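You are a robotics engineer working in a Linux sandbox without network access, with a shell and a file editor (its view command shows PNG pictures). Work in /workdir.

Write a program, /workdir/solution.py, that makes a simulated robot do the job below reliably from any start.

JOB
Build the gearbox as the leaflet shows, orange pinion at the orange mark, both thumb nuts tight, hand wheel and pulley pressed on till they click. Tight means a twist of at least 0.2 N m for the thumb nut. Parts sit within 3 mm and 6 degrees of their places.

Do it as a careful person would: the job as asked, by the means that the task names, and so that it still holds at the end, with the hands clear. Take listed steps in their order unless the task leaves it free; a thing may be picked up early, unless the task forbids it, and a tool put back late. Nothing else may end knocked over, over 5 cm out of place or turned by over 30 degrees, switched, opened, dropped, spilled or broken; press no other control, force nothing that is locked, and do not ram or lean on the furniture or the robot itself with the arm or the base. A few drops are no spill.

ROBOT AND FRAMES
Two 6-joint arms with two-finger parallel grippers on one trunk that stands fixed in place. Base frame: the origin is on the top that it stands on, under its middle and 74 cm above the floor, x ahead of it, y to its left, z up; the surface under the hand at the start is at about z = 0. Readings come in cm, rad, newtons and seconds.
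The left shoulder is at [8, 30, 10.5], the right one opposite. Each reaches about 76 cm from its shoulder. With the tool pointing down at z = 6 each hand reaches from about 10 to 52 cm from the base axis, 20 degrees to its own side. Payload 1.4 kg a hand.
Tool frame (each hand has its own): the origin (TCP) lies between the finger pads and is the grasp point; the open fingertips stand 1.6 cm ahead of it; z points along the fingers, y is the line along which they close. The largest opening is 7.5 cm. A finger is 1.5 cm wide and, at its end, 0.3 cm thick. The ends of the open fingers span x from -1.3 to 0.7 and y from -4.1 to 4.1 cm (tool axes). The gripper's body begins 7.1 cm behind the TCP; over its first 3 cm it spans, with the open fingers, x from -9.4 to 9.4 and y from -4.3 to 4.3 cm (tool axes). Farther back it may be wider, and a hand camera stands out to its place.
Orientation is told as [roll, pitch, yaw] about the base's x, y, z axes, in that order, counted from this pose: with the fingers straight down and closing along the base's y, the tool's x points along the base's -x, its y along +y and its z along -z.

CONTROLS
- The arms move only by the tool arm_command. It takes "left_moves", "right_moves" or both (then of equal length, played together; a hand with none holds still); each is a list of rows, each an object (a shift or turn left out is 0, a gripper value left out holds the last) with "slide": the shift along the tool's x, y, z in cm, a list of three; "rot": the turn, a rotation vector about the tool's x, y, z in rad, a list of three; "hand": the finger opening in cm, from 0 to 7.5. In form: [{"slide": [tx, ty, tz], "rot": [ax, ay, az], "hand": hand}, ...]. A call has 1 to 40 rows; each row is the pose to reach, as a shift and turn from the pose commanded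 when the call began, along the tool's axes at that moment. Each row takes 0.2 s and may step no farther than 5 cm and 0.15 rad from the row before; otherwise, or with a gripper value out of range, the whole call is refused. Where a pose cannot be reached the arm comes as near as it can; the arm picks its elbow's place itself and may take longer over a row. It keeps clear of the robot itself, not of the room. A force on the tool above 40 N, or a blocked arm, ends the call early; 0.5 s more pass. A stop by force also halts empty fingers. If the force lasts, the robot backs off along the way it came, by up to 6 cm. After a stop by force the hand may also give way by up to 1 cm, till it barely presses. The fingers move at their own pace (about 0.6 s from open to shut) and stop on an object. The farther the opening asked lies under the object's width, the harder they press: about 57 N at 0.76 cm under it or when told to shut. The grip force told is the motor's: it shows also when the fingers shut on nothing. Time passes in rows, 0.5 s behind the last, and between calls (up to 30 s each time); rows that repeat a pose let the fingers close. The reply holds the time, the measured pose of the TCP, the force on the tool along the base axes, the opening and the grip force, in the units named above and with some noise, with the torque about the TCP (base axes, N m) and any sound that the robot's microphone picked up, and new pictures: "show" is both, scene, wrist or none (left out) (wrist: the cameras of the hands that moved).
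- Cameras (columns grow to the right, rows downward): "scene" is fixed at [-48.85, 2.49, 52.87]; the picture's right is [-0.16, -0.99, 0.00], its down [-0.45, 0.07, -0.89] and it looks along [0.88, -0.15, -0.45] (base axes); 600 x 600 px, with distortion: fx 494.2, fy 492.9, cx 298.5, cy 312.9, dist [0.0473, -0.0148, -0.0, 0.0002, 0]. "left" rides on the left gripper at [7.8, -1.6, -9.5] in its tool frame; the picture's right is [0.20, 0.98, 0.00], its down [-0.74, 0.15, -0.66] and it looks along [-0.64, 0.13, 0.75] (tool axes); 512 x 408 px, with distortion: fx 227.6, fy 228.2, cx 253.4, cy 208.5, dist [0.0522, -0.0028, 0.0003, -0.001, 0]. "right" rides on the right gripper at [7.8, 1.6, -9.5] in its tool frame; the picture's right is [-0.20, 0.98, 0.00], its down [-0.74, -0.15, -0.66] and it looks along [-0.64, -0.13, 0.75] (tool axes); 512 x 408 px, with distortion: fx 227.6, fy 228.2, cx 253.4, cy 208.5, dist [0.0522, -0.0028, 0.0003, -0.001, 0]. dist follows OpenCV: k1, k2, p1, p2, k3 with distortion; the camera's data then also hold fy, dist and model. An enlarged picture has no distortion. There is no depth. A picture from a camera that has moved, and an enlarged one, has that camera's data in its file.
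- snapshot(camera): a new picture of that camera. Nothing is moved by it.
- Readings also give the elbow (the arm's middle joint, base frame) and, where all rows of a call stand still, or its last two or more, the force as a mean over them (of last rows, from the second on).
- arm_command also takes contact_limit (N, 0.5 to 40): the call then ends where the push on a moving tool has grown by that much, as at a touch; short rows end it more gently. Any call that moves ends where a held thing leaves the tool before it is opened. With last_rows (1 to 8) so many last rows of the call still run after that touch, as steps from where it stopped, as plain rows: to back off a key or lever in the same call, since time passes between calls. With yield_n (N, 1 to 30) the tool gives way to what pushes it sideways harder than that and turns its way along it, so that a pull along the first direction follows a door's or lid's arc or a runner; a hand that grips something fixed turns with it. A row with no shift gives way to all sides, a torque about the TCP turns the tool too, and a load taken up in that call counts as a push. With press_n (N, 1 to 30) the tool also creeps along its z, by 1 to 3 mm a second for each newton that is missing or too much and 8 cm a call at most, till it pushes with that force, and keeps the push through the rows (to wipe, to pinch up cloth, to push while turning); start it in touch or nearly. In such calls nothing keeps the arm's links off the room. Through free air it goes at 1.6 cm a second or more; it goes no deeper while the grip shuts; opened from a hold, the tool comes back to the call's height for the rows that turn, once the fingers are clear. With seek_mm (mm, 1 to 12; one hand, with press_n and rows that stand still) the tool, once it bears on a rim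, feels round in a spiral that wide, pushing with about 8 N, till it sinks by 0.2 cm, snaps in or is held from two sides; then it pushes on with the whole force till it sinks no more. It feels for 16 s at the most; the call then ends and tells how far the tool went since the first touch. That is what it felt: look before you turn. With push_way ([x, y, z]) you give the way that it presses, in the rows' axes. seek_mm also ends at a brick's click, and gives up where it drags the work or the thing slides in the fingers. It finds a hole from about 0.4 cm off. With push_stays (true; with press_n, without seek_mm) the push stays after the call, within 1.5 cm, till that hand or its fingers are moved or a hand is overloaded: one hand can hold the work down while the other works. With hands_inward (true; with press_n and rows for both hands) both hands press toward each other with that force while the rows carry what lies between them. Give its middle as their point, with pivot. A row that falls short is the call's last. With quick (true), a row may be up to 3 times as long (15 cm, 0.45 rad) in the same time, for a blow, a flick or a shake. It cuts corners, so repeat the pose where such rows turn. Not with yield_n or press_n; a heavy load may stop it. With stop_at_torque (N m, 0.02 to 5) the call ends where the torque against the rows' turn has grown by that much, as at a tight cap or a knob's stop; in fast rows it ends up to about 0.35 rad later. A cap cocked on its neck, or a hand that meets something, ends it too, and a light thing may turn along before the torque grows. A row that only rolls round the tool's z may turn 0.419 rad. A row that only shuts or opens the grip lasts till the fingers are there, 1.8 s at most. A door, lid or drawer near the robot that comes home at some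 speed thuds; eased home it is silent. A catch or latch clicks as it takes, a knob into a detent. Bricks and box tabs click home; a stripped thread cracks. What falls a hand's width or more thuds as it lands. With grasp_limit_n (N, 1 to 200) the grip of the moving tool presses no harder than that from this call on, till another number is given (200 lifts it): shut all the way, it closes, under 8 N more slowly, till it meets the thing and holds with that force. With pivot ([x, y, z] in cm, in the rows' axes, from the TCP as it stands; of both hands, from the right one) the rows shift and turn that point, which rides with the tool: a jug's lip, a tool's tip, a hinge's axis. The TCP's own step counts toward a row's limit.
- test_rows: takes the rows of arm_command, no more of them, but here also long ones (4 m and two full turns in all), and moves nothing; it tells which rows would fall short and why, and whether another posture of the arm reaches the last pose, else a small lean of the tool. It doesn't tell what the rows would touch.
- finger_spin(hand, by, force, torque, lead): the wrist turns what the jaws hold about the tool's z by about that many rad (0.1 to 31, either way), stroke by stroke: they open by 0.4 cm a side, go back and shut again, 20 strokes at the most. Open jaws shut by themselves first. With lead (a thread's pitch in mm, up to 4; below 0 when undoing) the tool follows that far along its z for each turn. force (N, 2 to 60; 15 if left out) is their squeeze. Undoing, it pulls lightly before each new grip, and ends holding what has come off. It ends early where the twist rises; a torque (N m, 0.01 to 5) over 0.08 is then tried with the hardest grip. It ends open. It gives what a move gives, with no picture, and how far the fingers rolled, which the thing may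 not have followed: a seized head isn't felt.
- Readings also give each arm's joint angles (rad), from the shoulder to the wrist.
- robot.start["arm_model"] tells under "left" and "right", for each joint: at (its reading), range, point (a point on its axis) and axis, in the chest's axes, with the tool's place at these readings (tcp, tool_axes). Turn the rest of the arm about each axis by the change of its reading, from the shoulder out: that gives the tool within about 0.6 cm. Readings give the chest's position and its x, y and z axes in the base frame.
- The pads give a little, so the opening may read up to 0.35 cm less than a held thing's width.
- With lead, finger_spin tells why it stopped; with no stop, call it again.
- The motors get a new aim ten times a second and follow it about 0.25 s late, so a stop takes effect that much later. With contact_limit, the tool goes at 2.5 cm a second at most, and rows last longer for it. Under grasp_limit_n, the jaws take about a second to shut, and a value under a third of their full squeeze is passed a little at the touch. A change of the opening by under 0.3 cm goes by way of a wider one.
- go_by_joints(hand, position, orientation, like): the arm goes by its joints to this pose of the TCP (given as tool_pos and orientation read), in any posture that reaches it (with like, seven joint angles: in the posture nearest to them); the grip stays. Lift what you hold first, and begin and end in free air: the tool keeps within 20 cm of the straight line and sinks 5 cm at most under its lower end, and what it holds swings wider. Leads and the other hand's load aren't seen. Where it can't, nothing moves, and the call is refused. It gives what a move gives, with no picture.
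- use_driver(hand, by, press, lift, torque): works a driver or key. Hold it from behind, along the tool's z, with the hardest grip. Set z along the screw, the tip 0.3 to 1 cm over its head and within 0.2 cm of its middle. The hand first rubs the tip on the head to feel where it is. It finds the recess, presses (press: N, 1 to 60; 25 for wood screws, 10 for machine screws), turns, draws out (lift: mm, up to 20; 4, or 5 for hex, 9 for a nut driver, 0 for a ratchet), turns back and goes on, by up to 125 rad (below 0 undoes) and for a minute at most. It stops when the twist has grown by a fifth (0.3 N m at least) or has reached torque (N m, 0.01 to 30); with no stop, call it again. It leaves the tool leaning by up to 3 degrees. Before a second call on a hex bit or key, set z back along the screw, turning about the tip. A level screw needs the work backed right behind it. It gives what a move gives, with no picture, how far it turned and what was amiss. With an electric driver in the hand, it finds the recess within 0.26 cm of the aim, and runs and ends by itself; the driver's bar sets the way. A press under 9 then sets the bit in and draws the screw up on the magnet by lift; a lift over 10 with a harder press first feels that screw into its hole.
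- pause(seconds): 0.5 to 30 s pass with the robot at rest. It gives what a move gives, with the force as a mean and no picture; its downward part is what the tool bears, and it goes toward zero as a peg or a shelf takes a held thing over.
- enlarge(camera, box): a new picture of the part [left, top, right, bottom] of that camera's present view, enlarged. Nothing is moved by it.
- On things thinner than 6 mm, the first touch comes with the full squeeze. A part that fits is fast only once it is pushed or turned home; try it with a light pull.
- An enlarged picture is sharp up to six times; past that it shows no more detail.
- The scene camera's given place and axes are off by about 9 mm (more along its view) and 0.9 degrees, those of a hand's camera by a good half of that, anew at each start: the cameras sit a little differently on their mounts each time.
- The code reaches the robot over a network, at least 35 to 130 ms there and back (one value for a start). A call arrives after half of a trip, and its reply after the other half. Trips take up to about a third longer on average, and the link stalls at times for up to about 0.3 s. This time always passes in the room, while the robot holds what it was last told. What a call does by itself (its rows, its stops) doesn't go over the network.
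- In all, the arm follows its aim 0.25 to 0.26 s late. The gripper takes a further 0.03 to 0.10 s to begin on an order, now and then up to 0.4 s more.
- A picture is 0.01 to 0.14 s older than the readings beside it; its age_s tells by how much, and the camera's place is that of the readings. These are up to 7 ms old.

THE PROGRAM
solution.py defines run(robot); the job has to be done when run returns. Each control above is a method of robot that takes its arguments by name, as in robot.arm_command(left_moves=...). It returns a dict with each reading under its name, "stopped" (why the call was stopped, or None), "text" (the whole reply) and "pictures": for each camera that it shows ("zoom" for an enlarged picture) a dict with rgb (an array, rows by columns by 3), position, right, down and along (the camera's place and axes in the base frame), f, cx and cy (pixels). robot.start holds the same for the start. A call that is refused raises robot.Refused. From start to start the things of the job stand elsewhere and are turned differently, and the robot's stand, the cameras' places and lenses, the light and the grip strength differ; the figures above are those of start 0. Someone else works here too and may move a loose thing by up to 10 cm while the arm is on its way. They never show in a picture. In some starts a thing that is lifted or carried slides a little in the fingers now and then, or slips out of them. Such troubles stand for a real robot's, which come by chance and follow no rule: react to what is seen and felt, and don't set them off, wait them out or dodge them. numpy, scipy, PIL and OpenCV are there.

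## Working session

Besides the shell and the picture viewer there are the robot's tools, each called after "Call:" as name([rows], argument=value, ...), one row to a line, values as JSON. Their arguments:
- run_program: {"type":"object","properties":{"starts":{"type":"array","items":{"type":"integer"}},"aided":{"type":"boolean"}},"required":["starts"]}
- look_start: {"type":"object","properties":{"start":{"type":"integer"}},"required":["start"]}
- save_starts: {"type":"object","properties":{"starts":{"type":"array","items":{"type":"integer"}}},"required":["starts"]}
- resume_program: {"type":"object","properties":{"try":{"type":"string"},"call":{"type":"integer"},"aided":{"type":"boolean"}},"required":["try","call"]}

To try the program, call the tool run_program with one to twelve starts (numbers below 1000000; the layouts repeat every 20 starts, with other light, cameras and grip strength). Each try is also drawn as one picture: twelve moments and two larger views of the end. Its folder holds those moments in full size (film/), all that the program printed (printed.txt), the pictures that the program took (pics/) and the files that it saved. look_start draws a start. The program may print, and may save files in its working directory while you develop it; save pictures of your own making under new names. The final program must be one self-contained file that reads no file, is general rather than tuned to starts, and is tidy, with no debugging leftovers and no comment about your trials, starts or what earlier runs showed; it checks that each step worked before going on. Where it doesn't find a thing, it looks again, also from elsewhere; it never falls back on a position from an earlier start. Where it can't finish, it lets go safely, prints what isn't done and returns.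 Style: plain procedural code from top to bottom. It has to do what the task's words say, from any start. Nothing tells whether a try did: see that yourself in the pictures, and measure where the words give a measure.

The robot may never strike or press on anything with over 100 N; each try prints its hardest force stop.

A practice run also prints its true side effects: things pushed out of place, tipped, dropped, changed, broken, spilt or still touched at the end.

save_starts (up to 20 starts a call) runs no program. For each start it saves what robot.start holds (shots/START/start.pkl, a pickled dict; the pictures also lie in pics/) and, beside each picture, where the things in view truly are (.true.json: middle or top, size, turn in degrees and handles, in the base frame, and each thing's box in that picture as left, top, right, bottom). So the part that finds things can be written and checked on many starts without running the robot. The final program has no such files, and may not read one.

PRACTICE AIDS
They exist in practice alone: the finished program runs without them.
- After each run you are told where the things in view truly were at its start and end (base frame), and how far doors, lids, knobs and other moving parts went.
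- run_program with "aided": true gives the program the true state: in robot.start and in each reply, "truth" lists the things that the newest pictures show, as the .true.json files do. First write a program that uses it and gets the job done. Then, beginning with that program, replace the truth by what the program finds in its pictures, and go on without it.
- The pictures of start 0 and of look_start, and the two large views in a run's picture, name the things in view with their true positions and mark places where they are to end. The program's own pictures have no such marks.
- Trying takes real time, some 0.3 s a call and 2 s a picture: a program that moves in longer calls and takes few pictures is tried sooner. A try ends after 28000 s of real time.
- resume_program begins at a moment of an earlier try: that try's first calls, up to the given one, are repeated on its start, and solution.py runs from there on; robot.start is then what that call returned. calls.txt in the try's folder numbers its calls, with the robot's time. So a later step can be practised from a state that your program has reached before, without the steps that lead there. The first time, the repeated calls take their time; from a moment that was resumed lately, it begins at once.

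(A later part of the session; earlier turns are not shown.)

Call:
run_program(starts=[120,122,123,125,129,130,131,132,133,134,136,139], aided=false)

```text
start 120: the program ran to its end; ended at 1626 s after 966 calls; force stops 0; side effects: none; picture: runs/033_start120/film.png
truly, at the start (base frame, cm): gearbox base middle [30.7, -25.3, 3.7], turned 43.0 degrees; steel axle middle [15.3, 13.7, 3.2], turned -39.0 degrees; steel axle middle [18.1, 11.4, 3.2], turned -39.0 degrees; steel axle middle [20.9, 9.2, 3.2], turned -39.0 degrees; steel axle middle [23.6, 6.9, 3.2], turned -39.0 degrees; short spacer middle [18.7, -4.1, 0.6], turned -7.0 degrees; short spacer middle [10.0, -5.2, 0.6], turned 32.0 degrees; short spacer middle [29.4, 8.9, 0.6], turned 175.0 degrees; short spacer middle [27.0, 2.5, 0.6], turned 134.0 degrees; pillar sleeve middle [29.4, -11.0, 2.0], turned 107.0 degrees; pillar sleeve middle [17.1, 4.0, 2.0], turned -80.0 degrees; input pinion middle [41.2, -30.1, 2.8], turned -1.0 degrees; double gear middle [47.4, -23.6, 1.2], turned -53.0 degrees; double gear middle [57.8, -23.4, 1.2], turned -55.0 degrees; output gear middle [53.0, -32.3, 1.6], turned 167.0 degrees; acrylic cover middle [40.8, -6.1, 1.9], turned -50.0 degrees
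truly, at the end (base frame, cm): gearbox base middle [31.1, -25.4, 3.7], turned 45.0 degrees; steel axle middle [32.3, -24.2, 3.2], turned -33.0 degrees; steel axle middle [29.8, -26.7, 3.2], turned -43.0 degrees; short spacer middle [29.7, -26.8, 4.8], turned 31.0 degrees; short spacer middle [34.9, -21.6, 2.4], turned 127.0 degrees; pillar sleeve middle [23.9, -32.6, 3.4], turned 112.0 degrees; pillar sleeve middle [38.3, -18.2, 3.4], turned -125.0 degrees; input pinion middle [27.2, -29.3, 4.6], turned 11.0 degrees; double gear middle [29.7, -26.8, 3.0], turned -14.0 degrees; double gear middle [32.3, -24.2, 4.2], turned -136.0 degrees; output gear middle [34.9, -21.6, 5.8], turned 76.0 degrees; acrylic cover middle [31.0, -25.5, 5.7], turned 45.0 degrees; thumb nut middle [23.9, -32.7, 6.6], turned -139.0 degrees; thumb nut middle [38.3, -18.2, 6.6], turned -101.0 degrees; hand wheel middle [27.2, -29.3, 7.8], turned -153.0 degrees; output pulley middle [34.9, -21.6, 6.9], turned 141.0 degrees
166 s, axle 1: done
204 s, axle 2: done
241 s, axle 3: done
282 s, axle 4: done
319 s, spacer on axle 3: done
361 s, lower spacer on axle 4: done
396 s, upper spacer on axle 4: done
428 s, pinion: done
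467 s, double gear on axle 2: done
513 s, double gear on axle 3: done
522 s, spacer on axle 2: the spacer is not where it was
573 s, spacer on axle 2: done
609 s, output gear: done
645 s, sleeve 1: done
688 s, sleeve 2: done
726 s, cover: done
1134 s, thumb nut 1: done
1544 s, thumb nut 2: done
1581 s, pulley: done
1620 s, hand wheel: done
The gearbox is built.

start 122: the program ran to its end; ended at 1745 s after 1007 calls; force stops 0; side effects: none; picture: runs/033_start122/film.png
truly, at the start (base frame, cm): gearbox base middle [31.0, -22.5, 3.7], turned 58.0 degrees; steel axle middle [14.9, 12.5, 3.2], turned -36.0 degrees; steel axle middle [17.8, 10.4, 3.2], turned -36.0 degrees; steel axle middle [20.7, 8.2, 3.2], turned -36.0 degrees; steel axle middle [23.6, 6.1, 3.2], turned -36.0 degrees; short spacer middle [3.3, 16.2, 0.6], turned 66.0 degrees; short spacer middle [29.5, 9.1, 0.6], turned -135.0 degrees; short spacer middle [29.5, 13.5, 0.6], turned -45.0 degrees; pillar sleeve middle [-1.2, 14.9, 2.0], turned -127.0 degrees; pillar sleeve middle [12.3, 7.3, 2.0], turned 122.0 degrees; input pinion middle [42.5, -29.1, 2.8], turned -167.0 degrees; double gear middle [49.1, -25.8, 1.2], turned -45.0 degrees; double gear middle [54.8, -29.8, 1.2], turned 129.0 degrees; output gear middle [47.7, -39.2, 1.6], turned -119.0 degrees; acrylic cover middle [40.3, -6.4, 1.9], turned -45.0 degrees; thumb nut middle [51.3, -18.7, 0.7], turned -2.0 degrees
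truly, at the end (base frame, cm): gearbox base middle [30.8, -22.1, 3.7], turned 55.0 degrees; steel axle middle [31.9, -20.6, 3.2], turned -36.0 degrees; steel axle middle [29.8, -23.6, 3.2], turned -46.0 degrees; short spacer middle [29.8, -23.6, 4.8], turned 91.0 degrees; short spacer middle [33.9, -17.6, 2.4], turned -163.0 degrees; short spacer middle [33.9, -17.6, 3.6], turned -168.0 degrees; pillar sleeve middle [36.6, -13.7, 3.4], turned -86.0 degrees; pillar sleeve middle [25.0, -30.5, 3.4], turned 87.0 degrees; input pinion middle [27.8, -26.6, 4.6], turned -124.0 degrees; double gear middle [29.8, -23.6, 3.0], turned -4.0 degrees; double gear middle [31.9, -20.6, 4.2], turned 83.0 degrees; output gear middle [34.0, -17.6, 5.8], turned -78.0 degrees; acrylic cover middle [30.8, -22.1, 5.7], turned 55.0 degrees; thumb nut middle [25.0, -30.5, 6.6], turned -129.0 degrees; thumb nut middle [36.6, -13.7, 6.6], turned -83.0 degrees; hand wheel middle [27.8, -26.6, 7.8], turned 63.0 degrees
209 s, axle 1: done
248 s, axle 2: done
289 s, axle 3: done
343 s, axle 4: done
382 s, spacer on axle 3: done
431 s, lower spacer on axle 4: done
473 s, upper spacer on axle 4: done
506 s, pinion: done
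541 s, double gear on axle 2: done
578 s, double gear on axle 3: done
652 s, spacer on axle 2: done
686 s, output gear: done
733 s, sleeve 1: done
785 s, sleeve 2: done
820 s, cover: done
1239 s, thumb nut 1: done
1660 s, thumb nut 2: done
1700 s, pulley: done
1739 s, hand wheel: done
The gearbox is built.

start 123: the program ran to its end; ended at 1761 s after 1058 calls; force stops 1, the hardest at 40 N; side effects: none; picture: runs/033_start123/film.png
truly, at the start (base frame, cm): gearbox base middle [30.8, -15.9, 3.7], turned -45.0 degrees; steel axle middle [17.5, 16.7, 3.2], turned -45.0 degrees; steel axle middle [20.1, 14.2, 3.2], turned -45.0 degrees; steel axle middle [22.7, 11.6, 3.2], turned -45.0 degrees; steel axle middle [25.2, 9.1, 3.2], turned -45.0 degrees; short spacer middle [18.7, -26.8, 0.6], turned -4.0 degrees; short spacer middle [9.5, -0.2, 0.6], turned 63.0 degrees; short spacer middle [5.5, 10.7, 0.6], turned 117.0 degrees; short spacer middle [24.2, 18.2, 0.6], turned 22.0 degrees; pillar sleeve middle [22.2, -22.9, 2.0], turned 149.0 degrees; pillar sleeve middle [16.7, -3.7, 2.0], turned -21.0 degrees; input pinion middle [43.6, -36.1, 2.8], turned -47.0 degrees; double gear middle [49.2, -27.4, 1.2], turned -40.0 degrees; double gear middle [59.8, -35.0, 1.2], turned -51.0 degrees; output gear middle [35.7, -45.2, 1.6], turned 11.0 degrees; acrylic cover middle [33.7, -4.1, 1.9], turned -45.0 degrees
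truly, at the end (base frame, cm): gearbox base middle [30.7, -15.9, 3.7], turned -46.0 degrees; steel axle middle [32.0, -17.2, 3.2], turned -134.0 degrees; pillar sleeve middle [23.7, -8.6, 3.4], turned -157.0 degrees; pillar sleeve middle [37.9, -23.2, 3.4], turned -137.0 degrees; input pinion middle [26.9, -12.0, 4.6], turned -85.0 degrees; double gear middle [29.4, -14.6, 3.0], turned -26.0 degrees; double gear middle [32.0, -17.2, 4.2], turned -55.0 degrees; output gear middle [34.5, -19.9, 5.8], turned 62.0 degrees; acrylic cover middle [30.7, -16.0, 5.7], turned 134.0 degrees; thumb nut middle [23.6, -8.6, 6.6], turned -120.0 degrees; thumb nut middle [37.8, -23.2, 6.6], turned 124.0 degrees; hand wheel middle [26.9, -12.0, 7.8], turned 26.0 degrees; output pulley middle [34.5, -19.9, 6.9], turned -60.0 degrees; axle rack middle [21.5, 13.1, 1.0], turned -43.0 degrees; cover rest middle [33.8, -4.6, 0.8], turned -43.0 degrees; gearbox leaflet middle [54.7, 4.8, 13.3], turned -47.0 degrees
164 s, axle 1: done
203 s, axle 2: done
248 s, axle 3: done
287 s, axle 4: done
327 s, spacer on axle 3: done
365 s, lower spacer on axle 4: done
415 s, upper spacer on axle 4: done
448 s, pinion: done
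485 s, double gear on axle 2: done
520 s, double gear on axle 3: done
556 s, spacer on axle 2: done
593 s, output gear: done
633 s, sleeve 1: done
672 s, sleeve 2: done
687 s, cover: the hand was stopped: stopped in row 7 (right hand): the held thing left the tool; the commanded pose is now the measured one
690 s, cover: no hand can bring a cover to its place
705 s, cover: no hand can bring a cover to its place
725 s, cover: the cover is not between the fingers
787 s, cover: the hand was stopped: stopped in row 4 (left hand): the force on the tool passed its limit at 40 N (the readings are from after the stop); the commanded pose is now the measured one
798 s, cover: a pose is out of reach
812 s, cover: the seat is out of reach with this grip
864 s, cover: done
1268 s, thumb nut 1: done
1680 s, thumb nut 2: done
1715 s, pulley: done
1728 s, hand wheel: a pose is out of reach
1757 s, hand wheel: done
The gearbox is built.

start 125: the program ran to its end; ended at 1855 s after 1047 calls; force stops 0; side effects: none; picture: runs/033_start125/film.png
truly, at the start (base frame, cm): gearbox base middle [29.6, -16.2, 3.7], turned -50.0 degrees; steel axle middle [18.0, 11.1, 3.2], turned -43.0 degrees; steel axle middle [20.6, 8.7, 3.2], turned -43.0 degrees; steel axle middle [23.3, 6.2, 3.2], turned -43.0 degrees; steel axle middle [25.9, 3.8, 3.2], turned -43.0 degrees; short spacer middle [19.4, -2.3, 0.6], turned -69.0 degrees; short spacer middle [21.5, 25.9, 0.6], turned -174.0 degrees; short spacer middle [12.2, 24.0, 0.6], turned -81.0 degrees; short spacer middle [40.8, -16.1, 0.6], turned 114.0 degrees; pillar sleeve middle [30.0, -4.7, 2.0], turned 101.0 degrees; pillar sleeve middle [10.9, 3.5, 2.0], turned -38.0 degrees; input pinion middle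 [25.4, -25.7, 2.8], turned 177.0 degrees; double gear middle [52.0, -24.8, 1.2], turned -51.0 degrees; double gear middle [59.1, -33.1, 1.2], turned -48.0 degrees; output gear middle [43.3, -37.7, 1.6], turned 119.0 degrees; acrylic cover middle [40.3, -6.4, 1.9], turned -45.0 degrees
truly, at the end (base frame, cm): gearbox base middle [29.7, -16.1, 3.7], turned -51.0 degrees; steel axle middle [30.9, -17.5, 3.2], turned -39.0 degrees; steel axle middle [28.5, -14.7, 3.2], turned -22.0 degrees; short spacer middle [28.6, -14.7, 4.8], turned -42.0 degrees; pillar sleeve middle [36.2, -24.0, 3.4], turned 21.0 degrees; pillar sleeve middle [23.2, -8.2, 3.4], turned -49.0 degrees; input pinion middle [26.2, -11.8, 4.6], turned -61.0 degrees; double gear middle [28.5, -14.7, 3.0], turned -60.0 degrees; double gear middle [30.9, -17.5, 4.2], turned -60.0 degrees; output gear middle [33.2, -20.3, 5.8], turned 150.0 degrees; acrylic cover middle [29.7, -16.1, 5.7], turned -51.0 degrees; thumb nut middle [36.2, -24.0, 6.6], turned -96.0 degrees; thumb nut middle [23.2, -8.2, 6.6], turned -109.0 degrees; hand wheel middle [26.2, -11.8, 7.8], turned 22.0 degrees; output pulley middle [33.2, -20.3, 6.9], turned 26.0 degrees; axle rack middle [22.0, 7.5, 1.0], turned -43.0 degrees
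170 s, axle 1: done
213 s, axle 2: done
258 s, axle 3: done
295 s, axle 4: done
340 s, spacer on axle 3: done
391 s, lower spacer on axle 4: done
436 s, upper spacer on axle 4: done
486 s, pinion: done
494 s, double gear on axle 2: the double gear is not where it was
543 s, double gear on axle 2: done
583 s, double gear on axle 3: done
625 s, spacer on axle 2: done
672 s, output gear: done
711 s, sleeve 1: done
752 s, sleeve 2: done
767 s, cover: the hand was stopped: stopped in row 7 (right hand): the held thing left the tool; the commanded pose is now the measured one
770 s, cover: no hand can bring a cover to its place
873 s, cover: the cover is not home
907 s, cover: done
1337 s, thumb nut 1: done
1760 s, thumb nut 2: done
1797 s, pulley: done
1850 s, hand wheel: done
The gearbox is built.

start 129: the program ran to its end; ended at 1703 s after 998 calls; force stops 0; side effects: none; picture: runs/033_start129/film.png
truly, at the start (base frame, cm): gearbox base middle [30.6, 8.4, 3.7], turned -92.0 degrees; steel axle middle [43.8, 42.8, 3.2], turned -105.0 degrees; steel axle middle [42.9, 39.3, 3.2], turned -105.0 degrees; steel axle middle [42.0, 35.8, 3.2], turned -105.0 degrees; steel axle middle [41.1, 32.3, 3.2], turned -105.0 degrees; short spacer middle [38.5, 9.7, 0.6], turned -52.0 degrees; short spacer middle [21.8, 17.6, 0.6], turned -149.0 degrees; short spacer middle [48.9, 45.2, 0.6], turned -102.0 degrees; pillar sleeve middle [29.3, 30.7, 2.0], turned -111.0 degrees; pillar sleeve middle [15.2, 18.8, 2.0], turned -39.0 degrees; double gear middle [28.5, -10.5, 1.2], turned 9.0 degrees; double gear middle [41.8, -16.2, 1.2], turned 87.0 degrees; acrylic cover middle [44.0, 7.0, 1.9], turned -90.0 degrees; thumb nut middle [43.6, -8.4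, 0.7], turned 44.0 degrees; thumb nut middle [50.9, -15.0, 0.7], turned -81.0 degrees; hand wheel middle [43.2, -27.1, 1.6], turned -156.0 degrees
truly, at the end (base frame, cm): gearbox base middle [30.5, 8.3, 3.7], turned -91.0 degrees; steel axle middle [30.6, 13.8, 3.2], turned -148.0 degrees; steel axle middle [30.5, 10.1, 3.2], turned -160.0 degrees; steel axle middle [30.5, 6.4, 3.2], turned -164.0 degrees; steel axle middle [30.4, 2.8, 3.2], turned -145.0 degrees; short spacer middle [30.5, 10.1, 4.8], turned -63.0 degrees; short spacer middle [30.4, 2.8, 3.6], turned -104.0 degrees; short spacer middle [30.5, 6.4, 2.4], turned 160.0 degrees; pillar sleeve middle [30.7, 18.5, 3.4], turned -82.0 degrees; pillar sleeve middle [30.4, -2.0, 3.4], turned -91.0 degrees; input pinion middle [30.6, 13.8, 4.6], turned 114.0 degrees; double gear middle [30.5, 10.1, 3.0], turned 1.0 degrees; double gear middle [30.5, 6.5, 4.2], turned 135.0 degrees; output gear middle [30.4, 2.8, 5.8], turned -56.0 degrees; acrylic cover middle [30.4, 8.3, 5.7], turned -91.0 degrees; thumb nut middle [30.7, 18.5, 6.6], turned 94.0 degrees
186 s, axle 1: done
224 s, axle 2: done
262 s, axle 3: done
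298 s, axle 4: done
345 s, spacer on axle 3: done
390 s, lower spacer on axle 4: done
428 s, upper spacer on axle 4: done
468 s, pinion: done
473 s, double gear on axle 2: the double gear is not where it was
518 s, double gear on axle 2: done
563 s, double gear on axle 3: done
602 s, spacer on axle 2: done
642 s, output gear: done
680 s, sleeve 1: done
718 s, sleeve 2: done
755 s, cover: done
1174 s, thumb nut 1: done
1615 s, thumb nut 2: done
1654 s, pulley: done
1698 s, hand wheel: done
The gearbox is built.

start 130: the program ran to its end; ended at 1835 s after 1042 calls; force stops 0; side effects: none; picture: runs/033_start130/film.png
truly, at the start (base frame, cm): gearbox base middle [26.9, -15.4, 3.7], turned -46.0 degrees; steel axle middle [16.8, 12.6, 3.2], turned -44.0 degrees; steel axle middle [19.4, 10.1, 3.2], turned -44.0 degrees; steel axle middle [22.0, 7.6, 3.2], turned -44.0 degrees; steel axle middle [24.5, 5.1, 3.2], turned -44.0 degrees; short spacer middle [12.8, 14.8, 0.6], turned -31.0 degrees; short spacer middle [28.4, 11.3, 0.6], turned -37.0 degrees; short spacer middle [25.7, 26.2, 0.6], turned 134.0 degrees; short spacer middle [11.6, 21.9, 0.6], turned 10.0 degrees; pillar sleeve middle [10.1, 2.0, 2.0], turned 118.0 degrees; pillar sleeve middle [18.8, -19.5, 2.0], turned 60.0 degrees; input pinion middle [33.8, -36.9, 2.8], turned 129.0 degrees; double gear middle [45.0, -29.5, 1.2], turned -89.0 degrees; double gear middle [58.7, -27.5, 1.2], turned -34.0 degrees; output gear middle [35.3, -46.5, 1.6], turned -114.0 degrees; acrylic cover middle [36.4, -7.9, 1.9], turned -57.0 degrees
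truly, at the end (base frame, cm): gearbox base middle [26.4, -15.7, 3.7], turned -44.0 degrees; steel axle middle [25.1, -14.4, 3.2], turned -10.0 degrees; short spacer middle [25.1, -14.4, 4.8], turned 67.0 degrees; pillar sleeve middle [19.1, -8.6, 3.4], turned 123.0 degrees; pillar sleeve middle [33.7, -22.9, 3.4], turned 26.0 degrees; input pinion middle [22.6, -11.9, 4.6], turned -85.0 degrees; double gear middle [25.1, -14.4, 3.0], turned -130.0 degrees; double gear middle [27.7, -17.0, 4.2], turned 42.0 degrees; output gear middle [30.4, -19.5, 5.8], turned -56.0 degrees; acrylic cover middle [26.4, -15.7, 5.7], turned 136.0 degrees; thumb nut middle [33.8, -22.8, 6.6], turned 120.0 degrees; thumb nut middle [19.1, -8.6, 6.6], turned 8.0 degrees; hand wheel middle [22.6, -11.9, 7.8], turned -133.0 degrees; output pulley middle [30.4, -19.5, 6.9], turned -162.0 degrees; axle rack middle [20.8, 9.0, 1.0], turned -44.0 degrees; cover rest middle [36.3, -7.9, 0.8], turned -57.0 degrees
172 s, axle 1: done
216 s, axle 2: done
252 s, axle 3: done
289 s, axle 4: done
336 s, spacer on axle 3: done
391 s, lower spacer on axle 4: done
420 s, upper spacer on axle 4: a pose is out of reach
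452 s, upper spacer on axle 4: the seat is out of reach with this grip
469 s, upper spacer on axle 4: there is no clear way
532 s, upper spacer on axle 4: done
576 s, pinion: done
618 s, double gear on axle 2: done
659 s, double gear on axle 3: done
696 s, spacer on axle 2: done
734 s, output gear: done
768 s, sleeve 1: done
808 s, sleeve 2: done
858 s, cover: done
1273 s, thumb nut 1: done
1724 s, thumb nut 2: done
1730 s, pulley: the pulley is not where it was
1774 s, pulley: done
1783 s, hand wheel: the hand wheel is not where it was
1831 s, hand wheel: done
The gearbox is built.

start 131: the program ran to its end; ended at 1730 s after 992 calls; force stops 0; side effects: none; picture: runs/033_start131/film.png
truly, at the start (base frame, cm): gearbox base middle [30.5, 7.0, 3.7], turned -90.0 degrees; steel axle middle [40.8, 34.2, 3.2], turned -99.0 degrees; steel axle middle [40.3, 30.6, 3.2], turned -99.0 degrees; steel axle middle [39.7, 27.1, 3.2], turned -99.0 degrees; steel axle middle [39.2, 23.5, 3.2], turned -99.0 degrees; short spacer middle [18.8, 29.0, 0.6], turned -81.0 degrees; short spacer middle [39.1, 18.2, 0.6], turned 31.0 degrees; short spacer middle [38.4, 11.5, 0.6], turned 49.0 degrees; short spacer middle [17.6, 18.9, 0.6], turned 154.0 degrees; pillar sleeve middle [44.6, 39.7, 2.0], turned 71.0 degrees; pillar sleeve middle [34.3, 39.9, 2.0], turned 163.0 degrees; input pinion middle [27.1, -9.5, 2.8], turned 1.0 degrees; double gear middle [37.1, -10.9, 1.2], turned -100.0 degrees; double gear middle [38.6, -21.0, 1.2], turned -82.0 degrees; output gear middle [18.2, -20.1, 1.6], turned -131.0 degrees; acrylic cover middle [44.3, 6.4, 1.9], turned -90.0 degrees
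truly, at the end (base frame, cm): gearbox base middle [30.7, 7.0, 3.7], turned -90.0 degrees; steel axle middle [30.7, 12.5, 3.2], turned -146.0 degrees; steel axle middle [30.7, 8.8, 3.2], turned -160.0 degrees; steel axle middle [30.7, 5.2, 3.2], turned -160.0 degrees; steel axle middle [30.7, 1.6, 3.2], turned -122.0 degrees; short spacer middle [30.7, 8.8, 4.8], turned 171.0 degrees; short spacer middle [30.7, 5.2, 2.4], turned -28.0 degrees; short spacer middle [30.7, 1.6, 3.6], turned -11.0 degrees; pillar sleeve middle [30.6, 17.2, 3.4], turned 82.0 degrees; pillar sleeve middle [30.7, -3.2, 3.4], turned 74.0 degrees; input pinion middle [30.7, 12.5, 4.6], turned -14.0 degrees; double gear middle [30.7, 5.2, 4.2], turned -42.0 degrees; double gear middle [30.7, 8.8, 3.0], turned -9.0 degrees; output gear middle [30.7, 1.6, 5.8], turned -98.0 degrees; acrylic cover middle [30.6, 7.1, 5.7], turned -90.0 degrees; thumb nut middle [30.6, 17.2, 6.6], turned -3.0 degrees
173 s, axle 1: done
219 s, axle 2: done
258 s, axle 3: done
294 s, axle 4: done
337 s, spacer on axle 3: done
347 s, lower spacer on axle 4: the spacer is not where it was
402 s, lower spacer on axle 4: done
445 s, upper spacer on axle 4: done
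486 s, pinion: done
530 s, double gear on axle 2: done
571 s, double gear on axle 3: done
612 s, spacer on axle 2: done
648 s, output gear: done
691 s, sleeve 1: done
730 s, sleeve 2: done
768 s, cover: done
1185 s, thumb nut 1: done
1644 s, thumb nut 2: done
1682 s, pulley: done
1725 s, hand wheel: done
The gearbox is built.

start 132: the program ran to its end; ended at 1698 s after 981 calls; force stops 0; side effects: none; picture: runs/033_start132/film.png
truly, at the start (base frame, cm): gearbox base middle [27.6, -24.4, 3.7], turned 44.0 degrees; steel axle middle [17.8, 12.6, 3.2], turned -52.0 degrees; steel axle middle [20.0, 9.8, 3.2], turned -52.0 degrees; steel axle middle [22.3, 7.0, 3.2], turned -52.0 degrees; steel axle middle [24.5, 4.2, 3.2], turned -52.0 degrees; short spacer middle [14.0, 17.4, 0.6], turned -7.0 degrees; short spacer middle [3.3, -12.3, 0.6], turned -44.0 degrees; short spacer middle [9.0, 10.9, 0.6], turned -138.0 degrees; short spacer middle [21.2, -16.3, 0.6], turned 111.0 degrees; pillar sleeve middle [15.3, -19.6, 2.0], turned 118.0 degrees; pillar sleeve middle [20.1, -6.6, 2.0], turned 81.0 degrees; input pinion middle [35.2, -34.8, 2.8], turned 82.0 degrees; double gear middle [38.5, -27.7, 1.2], turned 134.0 degrees; double gear middle [44.0, -36.8, 1.2], turned -137.0 degrees; output gear middle [39.1, -49.0, 1.6], turned -107.0 degrees; acrylic cover middle [38.1, -8.0, 1.9], turned -45.0 degrees
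truly, at the end (base frame, cm): gearbox base middle [27.9, -25.3, 3.7], turned 41.0 degrees; steel axle middle [29.3, -24.1, 3.2], turned -86.0 degrees; short spacer middle [26.6, -26.5, 4.8], turned -6.0 degrees; short spacer middle [32.0, -21.7, 2.4], turned -41.0 degrees; short spacer middle [32.0, -21.7, 3.6], turned 143.0 degrees; short spacer middle [29.3, -24.1, 2.4], turned 112.0 degrees; pillar sleeve middle [35.6, -18.5, 3.4], turned 120.0 degrees; pillar sleeve middle [20.3, -32.0, 3.4], turned 62.0 degrees; input pinion middle [23.8, -28.9, 4.6], turned 138.0 degrees; double gear middle [29.3, -24.1, 4.2], turned 158.0 degrees; double gear middle [26.6, -26.5, 3.0], turned -100.0 degrees; output gear middle [31.9, -21.7, 5.8], turned -61.0 degrees; acrylic cover middle [27.9, -25.3, 5.7], turned 41.0 degrees; thumb nut middle [20.3, -32.0, 6.6], turned 45.0 degrees; thumb nut middle [35.6, -18.5, 6.6], turned 108.0 degrees; hand wheel middle [23.8, -28.9, 7.8], turned -120.0 degrees
171 s, axle 1: done
209 s, axle 2: done
242 s, axle 3: done
280 s, axle 4: done
315 s, spacer on axle 3: done
359 s, lower spacer on axle 4: done
404 s, upper spacer on axle 4: done
439 s, pinion: done
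478 s, double gear on axle 2: done
510 s, double gear on axle 3: done
560 s, spacer on axle 2: done
592 s, output gear: done
628 s, sleeve 1: done
668 s, sleeve 2: done
704 s, cover: done
1127 s, thumb nut 1: done
1556 s, thumb nut 2: the thumb nut 2 binds above the cover
1604 s, thumb nut 2: done
1652 s, pulley: done
1693 s, hand wheel: done
The gearbox is built.

start 133: the program ran to its end; ended at 2047 s after 1178 calls; force stops 0; side effects: gb pillar0 is still touched; gb cover is still touched; picture: runs/033_start133/film.png
truly, at the start (base frame, cm): gearbox base middle [19.3, -19.0, 3.7], turned 177.0 degrees; steel axle middle [46.0, 15.5, 3.2], turned -85.0 degrees; steel axle middle [46.3, 11.9, 3.2], turned -85.0 degrees; steel axle middle [46.7, 8.3, 3.2], turned -85.0 degrees; steel axle middle [47.0, 4.7, 3.2], turned -85.0 degrees; short spacer middle [33.3, -10.9, 0.6], turned -56.0 degrees; short spacer middle [39.8, 10.9, 0.6], turned -147.0 degrees; pillar sleeve middle [59.5, 21.1, 2.0], turned 80.0 degrees; pillar sleeve middle [34.2, -6.5, 2.0], turned -112.0 degrees; input pinion middle [35.3, -17.6, 2.8], turned 15.0 degrees; double gear middle [31.0, -32.4, 1.2], turned -75.0 degrees; double gear middle [32.6, -44.6, 1.2], turned -117.0 degrees; output gear middle [13.6, -38.9, 1.6], turned -130.0 degrees; acrylic cover middle [43.3, -10.7, 1.9], turned -89.0 degrees; thumb nut middle [45.6, -26.4, 0.7], turned -14.0 degrees; thumb nut middle [42.8, -33.3, 0.7], turned -40.0 degrees
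truly, at the end (base frame, cm): gearbox base middle [20.2, -20.0, 3.7], turned 180.0 degrees; steel axle middle [14.7, -19.9, 3.3], turned -10.0 degrees; steel axle middle [18.4, -20.0, 3.2], turned -124.0 degrees; steel axle middle [22.0, -20.0, 3.2], turned -106.0 degrees; short spacer middle [14.7, -20.0, 2.4], turned -135.0 degrees; short spacer middle [14.7, -19.9, 3.6], turned 145.0 degrees; short spacer middle [22.0, -20.0, 4.8], turned 130.0 degrees; short spacer middle [18.4, -20.0, 2.4], turned 20.0 degrees; pillar sleeve middle [30.4, -20.0, 3.4], turned -122.0 degrees; input pinion middle [25.7, -20.0, 4.6], turned -6.0 degrees; double gear middle [18.4, -20.0, 4.2], turned -59.0 degrees; double gear middle [22.0, -19.9, 3.0], turned -88.0 degrees; output gear middle [14.8, -20.0, 5.8], turned -92.0 degrees; acrylic cover middle [20.3, -20.0, 5.7], turned 180.0 degrees; thumb nut middle [30.4, -20.0, 6.6], turned 174.0 degrees; hand wheel middle [25.7, -20.0, 7.8], turned -47.0 degrees
159 s, axle 1: a pose is out of reach
193 s, axle 1: done
212 s, axle 2: a pose is out of reach
237 s, axle 2: done
281 s, axle 3: done
322 s, axle 4: done
369 s, spacer on axle 3: done
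408 s, lower spacer on axle 4: done
450 s, upper spacer on axle 4: done
490 s, pinion: done
527 s, double gear on axle 2: done
560 s, double gear on axle 3: done
596 s, spacer on axle 2: done
652 s, output gear: done
701 s, drawing the base clear: the base is not where it was
768 s, sleeve 1: done
826 s, sleeve 2: done
868 s, cover: done
1353 s, thumb nut 1: done
1357 s, thumb nut 2: the thumb nut is not where it was
1968 s, thumb nut 2: done
2005 s, pulley: done
2044 s, hand wheel: done
The gearbox is built.

start 134: the program ran to its end; ended at 1752 s after 1032 calls; force stops 0; side effects: none; picture: runs/033_start134/film.png
truly, at the start (base frame, cm): gearbox base middle [23.3, -3.8, 3.7], turned 176.0 degrees; steel axle middle [49.1, 29.1, 3.2], turned -103.0 degrees; steel axle middle [48.3, 25.6, 3.2], turned -103.0 degrees; steel axle middle [47.5, 22.1, 3.2], turned -103.0 degrees; steel axle middle [46.7, 18.6, 3.2], turned -103.0 degrees; short spacer middle [29.5, 5.9, 0.6], turned 172.0 degrees; short spacer middle [34.1, 8.4, 0.6], turned 10.0 degrees; short spacer middle [11.5, 16.9, 0.6], turned -76.0 degrees; short spacer middle [32.0, 15.0, 0.6], turned -103.0 degrees; pillar sleeve middle [41.1, 18.6, 2.0], turned -130.0 degrees; pillar sleeve middle [49.1, 12.0, 2.0], turned 25.0 degrees; input pinion middle [23.7, -25.8, 2.8], turned 39.0 degrees; double gear middle [30.1, -15.7, 1.2], turned 157.0 degrees; double gear middle [40.4, -35.7, 1.2], turned -63.0 degrees; output gear middle [32.3, -25.2, 1.6], turned 74.0 degrees; acrylic cover middle [44.0, -3.0, 1.9], turned -90.0 degrees
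truly, at the end (base frame, cm): gearbox base middle [23.4, -3.8, 3.7], turned 177.0 degrees; steel axle middle [28.8, -4.1, 3.2], turned 149.0 degrees; steel axle middle [25.2, -3.9, 3.2], turned 134.0 degrees; steel axle middle [21.5, -3.7, 3.2], turned 141.0 degrees; steel axle middle [17.9, -3.5, 3.2], turned 143.0 degrees; short spacer middle [17.9, -3.5, 3.6], turned -171.0 degrees; short spacer middle [17.9, -3.5, 2.4], turned -74.0 degrees; short spacer middle [25.2, -3.9, 4.8], turned -50.0 degrees; short spacer middle [21.5, -3.7, 2.4], turned -75.0 degrees; pillar sleeve middle [33.6, -4.4, 3.4], turned -155.0 degrees; pillar sleeve middle [13.2, -3.3, 3.4], turned -52.0 degrees; input pinion middle [28.8, -4.1, 4.6], turned 48.0 degrees; double gear middle [21.5, -3.7, 4.2], turned 144.0 degrees; double gear middle [25.2, -3.9, 3.0], turned -58.0 degrees; output gear middle [17.9, -3.5, 5.8], turned 133.0 degrees; acrylic cover middle [23.4, -3.8, 5.7], turned 177.0 degrees
191 s, axle 1: done
232 s, axle 2: done
274 s, axle 3: done
312 s, axle 4: done
353 s, spacer on axle 3: done
395 s, lower spacer on axle 4: done
440 s, upper spacer on axle 4: done
478 s, pinion: done
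521 s, double gear on axle 2: done
555 s, double gear on axle 3: done
591 s, spacer on axle 2: done
629 s, output gear: done
685 s, sleeve 1: done
763 s, sleeve 2: done
819 s, cover: done
1236 s, thumb nut 1: done
1248 s, thumb nut 2: the fingers do not get round the thumb nut
1668 s, thumb nut 2: done
1708 s, pulley: done
1748 s, hand wheel: done
The gearbox is built.

start 136: the program ran to its end; ended at 492 s after 276 calls; force stops 0; side effects: none; picture: runs/033_start136/film.png
truly, at the start (base frame, cm): gearbox base middle [32.2, -7.7, 3.7], turned -176.0 degrees; steel axle middle [3.2, 15.5, 3.2], turned -4.0 degrees; steel axle middle [6.8, 15.2, 3.2], turned -4.0 degrees; steel axle middle [10.4, 15.0, 3.2], turned -4.0 degrees; steel axle middle [14.0, 14.7, 3.2], turned -4.0 degrees; short spacer middle [29.8, 5.6, 0.6], turned 135.0 degrees; short spacer middle [10.6, 3.6, 0.6], turned 67.0 degrees; short spacer middle [46.8, 2.1, 0.6], turned -159.0 degrees; short spacer middle [48.9, 11.1, 0.6], turned -151.0 degrees; pillar sleeve middle [5.2, 7.8, 2.0], turned -168.0 degrees; pillar sleeve middle [-7.6, 13.7, 2.0], turned 20.0 degrees; input pinion middle [39.2, -19.3, 2.8], turned 105.0 degrees; double gear middle [39.8, 4.3, 1.2], turned -133.0 degrees; double gear middle [63.1, 11.9, 1.2], turned -89.0 degrees; output gear middle [55.7, 0.1, 1.6], turned 11.0 degrees; acrylic cover middle [31.0, 13.9, 1.9], turned -1.0 degrees
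truly, at the end (base frame, cm): gearbox base middle [32.2, -7.7, 3.7], turned -176.0 degrees; steel axle middle [3.3, 15.5, 3.2], turned -4.0 degrees; steel axle middle [37.6, -7.3, 3.2], turned 19.0 degrees; steel axle middle [30.4, -7.8, 3.2], turned -66.0 degrees; steel axle middle [34.0, -7.6, 3.2], turned -45.0 degrees; short spacer middle [29.8, 5.6, 0.6], turned 135.0 degrees; short spacer middle [10.6, 3.6, 0.6], turned 67.0 degrees; short spacer middle [46.8, 2.1, 0.6], turned -159.0 degrees; short spacer middle [48.9, 11.1, 0.6], turned -151.0 degrees; pillar sleeve middle [5.2, 7.8, 2.0], turned -168.0 degrees; pillar sleeve middle [-7.6, 13.7, 2.0], turned 20.0 degrees; input pinion middle [39.2, -19.3, 2.8], turned 105.0 degrees; double gear middle [39.8, 4.3, 1.2], turned -133.0 degrees; double gear middle [63.1, 11.9, 1.2], turned -89.0 degrees; output gear middle [55.7, 0.1, 1.6], turned 11.0 degrees; acrylic cover middle [31.0, 13.9, 1.9], turned -1.0 degrees
150 s, axle 1: the axle rack is not where it was
210 s, axle 1: done
249 s, axle 2: done
286 s, axle 3: done
293 s, axle 4: the axle rack is not where it was
319 s, axle 4: the hand was stopped: it cannot go there
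329 s, axle 4: the axle rack is not where it was
361 s, axle 4: the axle rack is not where it was
389 s, axle 4: the axle rack is not where it was
410 s, axle 4: the axle is not where it was
417 s, axle 4: the axle rack is not where it was
427 s, axle 4: the axle rack is not where it was
437 s, axle 4: the axle rack is not where it was
449 s, axle 4: the axle rack is not where it was
462 s, axle 4: the axle rack is not where it was
483 s, axle 4: the axle is not where it was
Stopped: no try at the axle 4 has worked
Not done: axle 4, spacer on axle 3, lower spacer on axle 4, upper spacer on axle 4, pinion, double gear on axle 2, double gear on axle 3, spacer on axle 2, output gear, sleeve 1, sleeve 2, cover, thumb nut 1, thumb nut 2, pulley, hand wheel

start 139: the program ran to its end; ended at 1705 s after 1024 calls; force stops 0; side effects: none; picture: runs/033_start139/film.png
truly, at the start (base frame, cm): gearbox base middle [27.1, 40.9, 3.7], turned 80.0 degrees; steel axle middle [42.7, 58.5, 3.2], turned -93.0 degrees; steel axle middle [42.5, 54.9, 3.2], turned -93.0 degrees; steel axle middle [42.4, 51.3, 3.2], turned -93.0 degrees; steel axle middle [42.2, 47.7, 3.2], turned -93.0 degrees; short spacer middle [15.4, 54.2, 0.6], turned -115.0 degrees; short spacer middle [17.1, 48.1, 0.6], turned -126.0 degrees; short spacer middle [28.0, 21.1, 0.6], turned -128.0 degrees; pillar sleeve middle [49.6, 71.7, 2.0], turned -133.0 degrees; pillar sleeve middle [42.1, 65.5, 2.0], turned -55.0 degrees; input pinion middle [16.0, 26.0, 2.8], turned -97.0 degrees; double gear middle [32.7, 13.0, 1.2], turned 107.0 degrees; double gear middle [14.6, 17.5, 1.2], turned 157.0 degrees; output gear middle [8.9, 6.6, 1.6], turned 126.0 degrees; acrylic cover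 middle [41.3, 29.7, 1.9], turned -85.0 degrees; thumb nut middle [34.3, 19.7, 0.7], turned -104.0 degrees
truly, at the end (base frame, cm): gearbox base middle [27.3, 40.8, 3.7], turned 80.0 degrees; steel axle middle [27.7, 42.6, 3.2], turned -98.0 degrees; steel axle middle [27.0, 39.0, 3.2], turned -133.0 degrees; short spacer middle [28.2, 46.2, 2.4], turned -164.0 degrees; short spacer middle [28.3, 46.2, 3.6], turned -155.0 degrees; short spacer middle [27.0, 39.1, 4.8], turned -179.0 degrees; pillar sleeve middle [29.1, 50.9, 3.4], turned -112.0 degrees; pillar sleeve middle [25.7, 30.8, 3.4], turned -45.0 degrees; input pinion middle [26.5, 35.4, 4.6], turned -39.0 degrees; double gear middle [27.0, 39.1, 3.0], turned -145.0 degrees; double gear middle [27.6, 42.6, 4.2], turned -107.0 degrees; output gear middle [28.3, 46.2, 5.8], turned -127.0 degrees; acrylic cover middle [27.4, 40.8, 5.7], turned -100.0 degrees; thumb nut middle [25.6, 30.8, 6.6], turned -103.0 degrees; thumb nut middle [29.0, 50.9, 6.6], turned -33.0 degrees; hand wheel middle [26.5, 35.4, 7.8], turned 23.0 degrees
174 s, axle 1: done
208 s, axle 2: done
239 s, axle 3: done
277 s, axle 4: done
315 s, spacer on axle 3: done
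351 s, lower spacer on axle 4: done
383 s, upper spacer on axle 4: done
421 s, pinion: done
462 s, double gear on axle 2: done
497 s, double gear on axle 3: done
542 s, spacer on axle 2: done
580 s, output gear: done
622 s, sleeve 1: done
694 s, sleeve 2: done
705 s, cover: the cover is not between the fingers
786 s, cover: done
1193 s, thumb nut 1: done
1608 s, thumb nut 2: done
1653 s, pulley: done
1661 s, hand wheel: the hand wheel is not where it was
1702 s, hand wheel: done
The gearbox is built.
```

```bash
cd /workdir; cmp solution.py /tmp/solution_033.py && echo same; wc -l solution.py; ls runs | tail -15; for d in runs/033_*; do echo $d $(stat -c %y $d/printed.txt | cut -c1-19); done
```

```text
same
2251 solution.py
032_start116
032_start117
032_start118
033_start120
033_start122
033_start123
033_start125
033_start129
033_start130
033_start131
033_start132
033_start133
033_start134
033_start136
033_start139
runs/033_start120 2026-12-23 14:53:41
runs/033_start122 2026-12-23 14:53:12
runs/033_start123 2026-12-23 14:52:23
runs/033_start125 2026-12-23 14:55:11
runs/033_start129 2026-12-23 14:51:24
runs/033_start130 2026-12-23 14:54:02
runs/033_start131 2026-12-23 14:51:27
runs/033_start132 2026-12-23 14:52:19
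runs/033_start133 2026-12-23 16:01:06
runs/033_start134 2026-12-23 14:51:25
runs/033_start136 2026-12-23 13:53:38
runs/033_start139 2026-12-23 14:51:36
```

View /workdir/runs/033_start133/film.png

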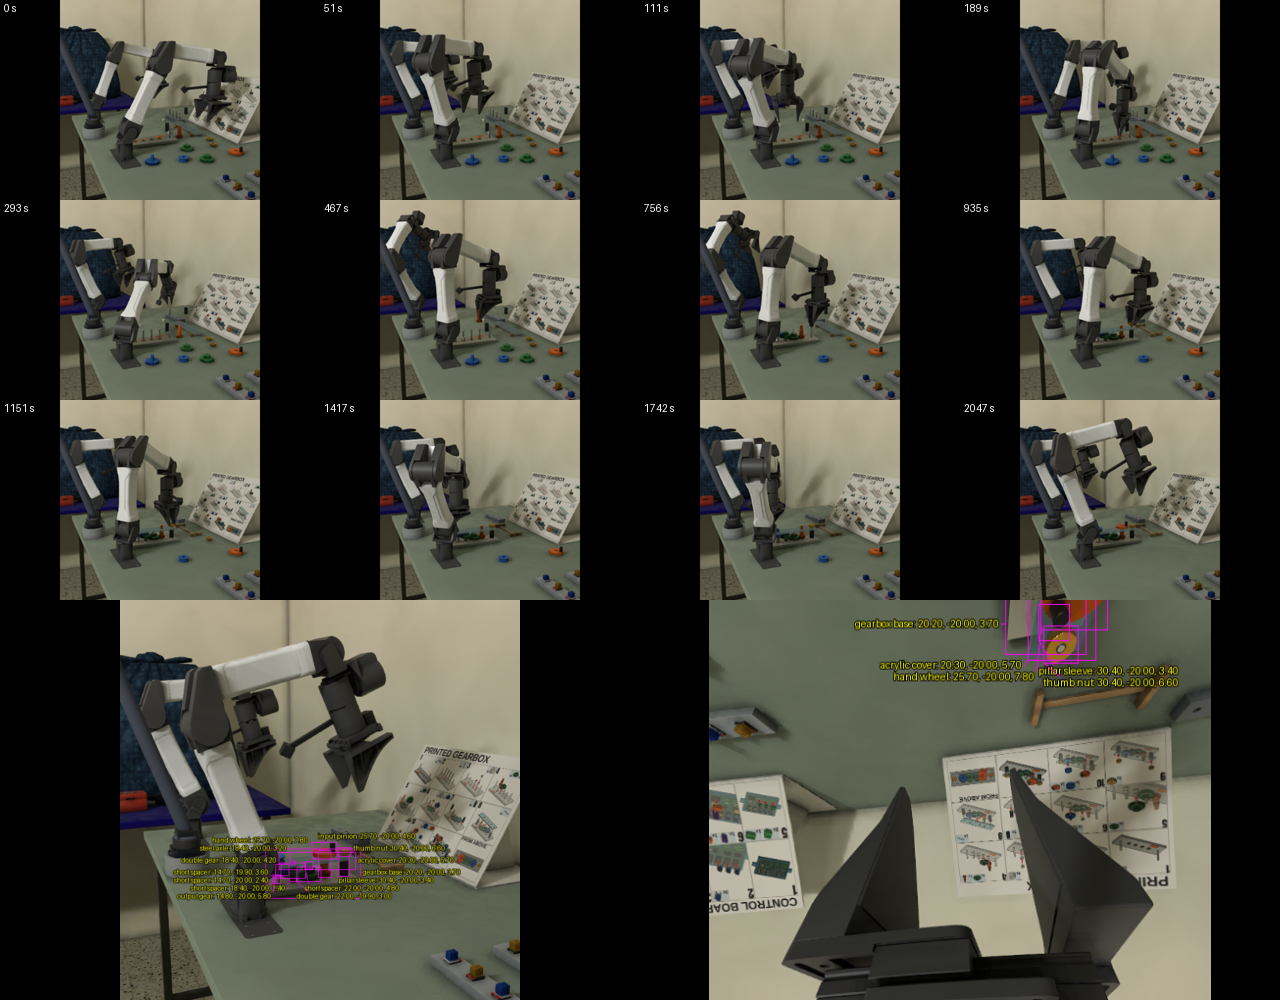

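View /workdir/runs/033_start136/film.png

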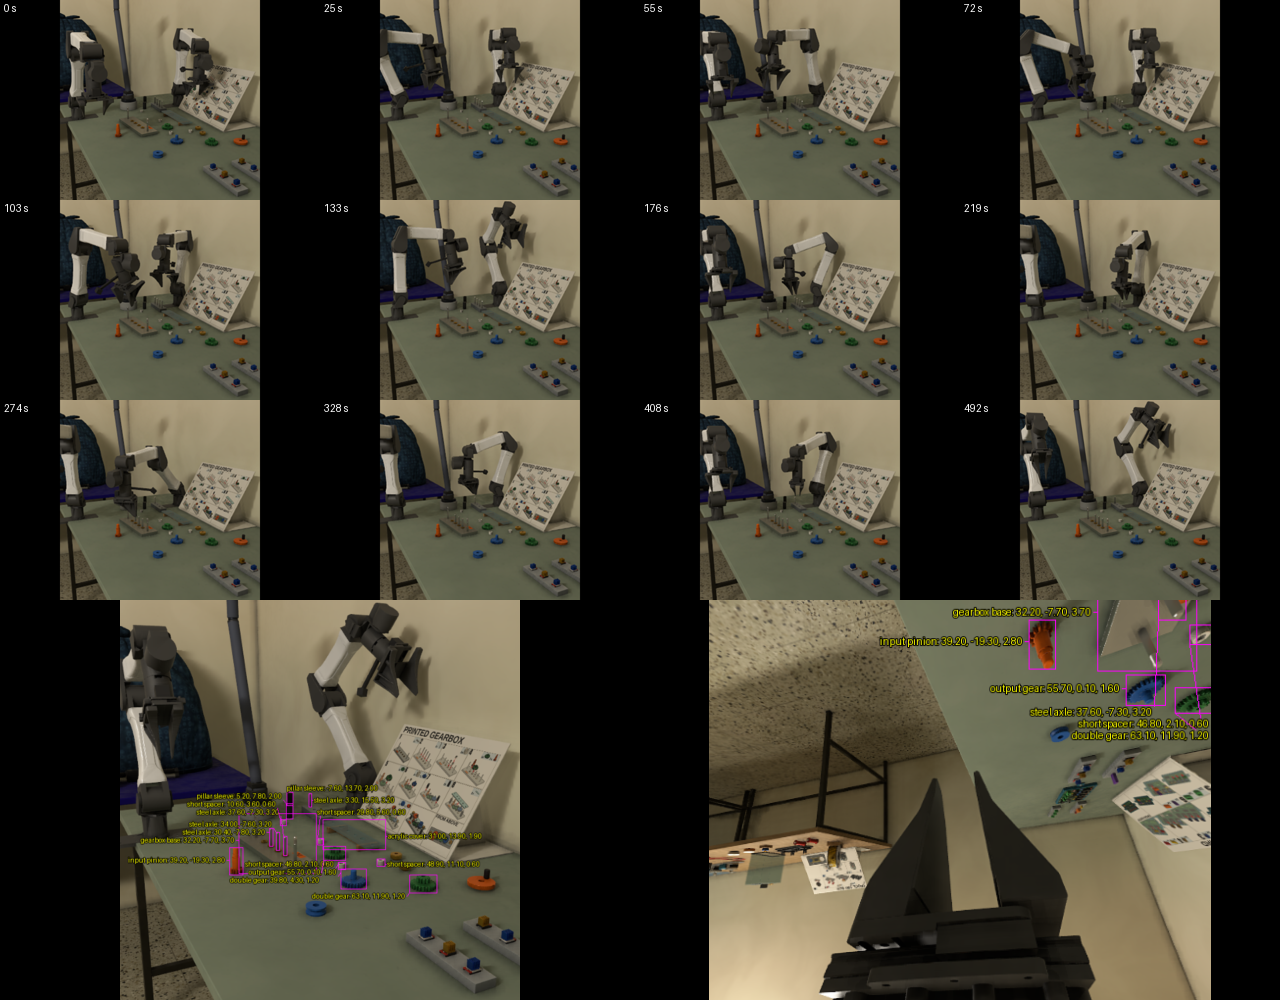

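```bash
cd /workdir; ls runs/033_start134 runs/033_start134/film; ls runs/033_start134/pics | tail -12; tail -32 runs/033_start134/calls.txt | cut -c1-220; grep -n "finger_spin" runs/033_start134/calls.txt | cut -c1-260 | tail -8
```

```text
runs/033_start134:
calls.txt
film
film.png
pics
printed.txt
solution.py

runs/033_start134/film:
00_0s.png
01_60s.png
02_98s.png
03_176s.png
04_282s.png
05_448s.png
06_614s.png
07_840s.png
08_1033s.png
09_1272s.png
10_1490s.png
11_1752s.png
903_zoom.json
903_zoom.png
919_zoom.json
919_zoom.png
936_zoom.json
936_zoom.png
952_zoom.json
952_zoom.png
968_zoom.json
968_zoom.png
985_zoom.json
985_zoom.png
1001 1700.7 s arm_command
1002 1703.3 s arm_command
1003 1704.4 s arm_command
1004 1705.2 s arm_command
1005 1706.3 s arm_command
1006 1707.7 s arm_command
1007 1707.7 s enlarge
1008 1716.0 s arm_command
1009 1716.0 s enlarge
1010 1717.7 s arm_command
1011 1719.4 s arm_command
1012 1719.5 s enlarge
1013 1721.3 s arm_command
1014 1722.4 s arm_command
1015 1723.6 s arm_command
1016 1725.4 s arm_command
1017 1730.2 s arm_command
1018 1730.3 s enlarge
1019 1732.0 s arm_command
1020 1733.8 s arm_command
1021 1733.8 s enlarge
1022 1735.7 s arm_command
1023 1737.5 s arm_command
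1024 1739.2 s arm_command
1025 1742.0 s arm_command
1026 1743.2 s arm_command
1027 1744.3 s arm_command
1028 1745.1 s arm_command
1029 1746.2 s arm_command
1030 1748.0 s arm_command
1031 1748.1 s enlarge
1032 1751.6 s arm_command
```

```bash
cd /workdir; grep -n "^def " solution.py | tail -45; grep -n -i "click\|TIGHT\|torque" solution.py | cut -c1-170
```

```text
1606:def missing(arm, thing, margin, search):
1629:def note_mistake(thing):
1642:def measure_standing(arm, thing, margin, search):
1653:def measure_held(arm, view):
1667:def holding(arm):
1671:def foot_now(arm):
1675:def over(arm, T, height, like=None):
1682:def lift(arm, height):
1693:def shut_on(arm, thing):
1705:def reach_for(plan, measure):
1734:def pick(plan):
1744:def let_go(arm, holder, rise):
1754:def put_down(arm, stops):
1790:def make_seat(kind, x, z, mouth, label):
1794:def leaflet_steps():
1811:def seat_pose(seat, z=None):
1815:def let_go_height(seat):
1820:def seat_station(seat):
1825:def best_pick(seat):
1845:def fetch(seat):
1868:def measure_base(view, search=0.5):
1879:def look_at_seat(arm, seat, search=0.5):
1896:def height_over(arm, seat):
1900:def sinks(arm, mouth, depth):
1906:def enter(arm, seat):
1939:def push_down(arm, seat):
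1948:def work_home(arm, seat):
1965:def press_on(arm, seat):
1978:def measure_seated(arm, thing, margin=2.0, search=0.6):
1993:def seated_height(seat):
1997:def take_hold(seat):
2010:def seat_part(arm, seat):
2043:def nut_strokes(arm, seat, lean):
2060:def turn_through(arm, nut, grip, spins, rest):
2068:def screw_stroke(plan, idle):
2089:def screw_down(seat):
2118:def note_dropped(thing, T):
2126:def recover():
2148:def build(seat):
2176:def rim_gap(kind, along, columns):
2184:def draw_base_clear():
2206:def clear_hands():
2222:def make_thing(kind, T=None, holder=None):
2227:def begin(robot):
2238:def run(robot):
136:def weight_torques(q):
139:    torques = np.zeros(6)
142:        torques[:link + 1] += 0.0981 * mass * (axes[:link + 1, 1] * lever[:, 0] - axes[:link + 1, 0] * lever[:, 1])
143:    return torques
531:    return arm.errors[:6] + arm.errors[6:12] * weight_torques(q) + arm.errors[12:18] * way
536:    torques = weight_torques(q) * DEG
537:    return way * (FRICTION + 0.09 * np.abs(torques)) + FRICTION_MIDDLE - 0.03 * torques
685:# the leaflets and the wall are boards. Daring, from 0 to 2, trims the margins for a part in a tight spot.
1816:    """How far over its seat a part is let go. A sleeve in a tight spot slides down the rest of its stud."""
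1966:    """Presses the held wheel or pulley down till it clicks."""
1973:        if "snap" in world.heard or "click" in world.heard:
2036:# The wrist's torque reading includes the joints' friction, so it is taken against a stroke made
2039:STROKE_STEP, FIRM_TWIST, TIGHT_TWIST = 0.1, 0.17, 0.4
2065:    return unstopped(follow(arm, path, rest=rest, touching=arm.held is nut))[arm.side + "_wrist_torque"][2]
2075:    while spin > spins[-1] + 0.05 and twist < TIGHT_TWIST:
2090:    """Turns the nut down its stud, stroke by stroke, till it is tight on the cover."""
2108:        if twist >= TIGHT_TWIST:
2113:    raise Trouble("the " + seat.label + " does not get tight")
```

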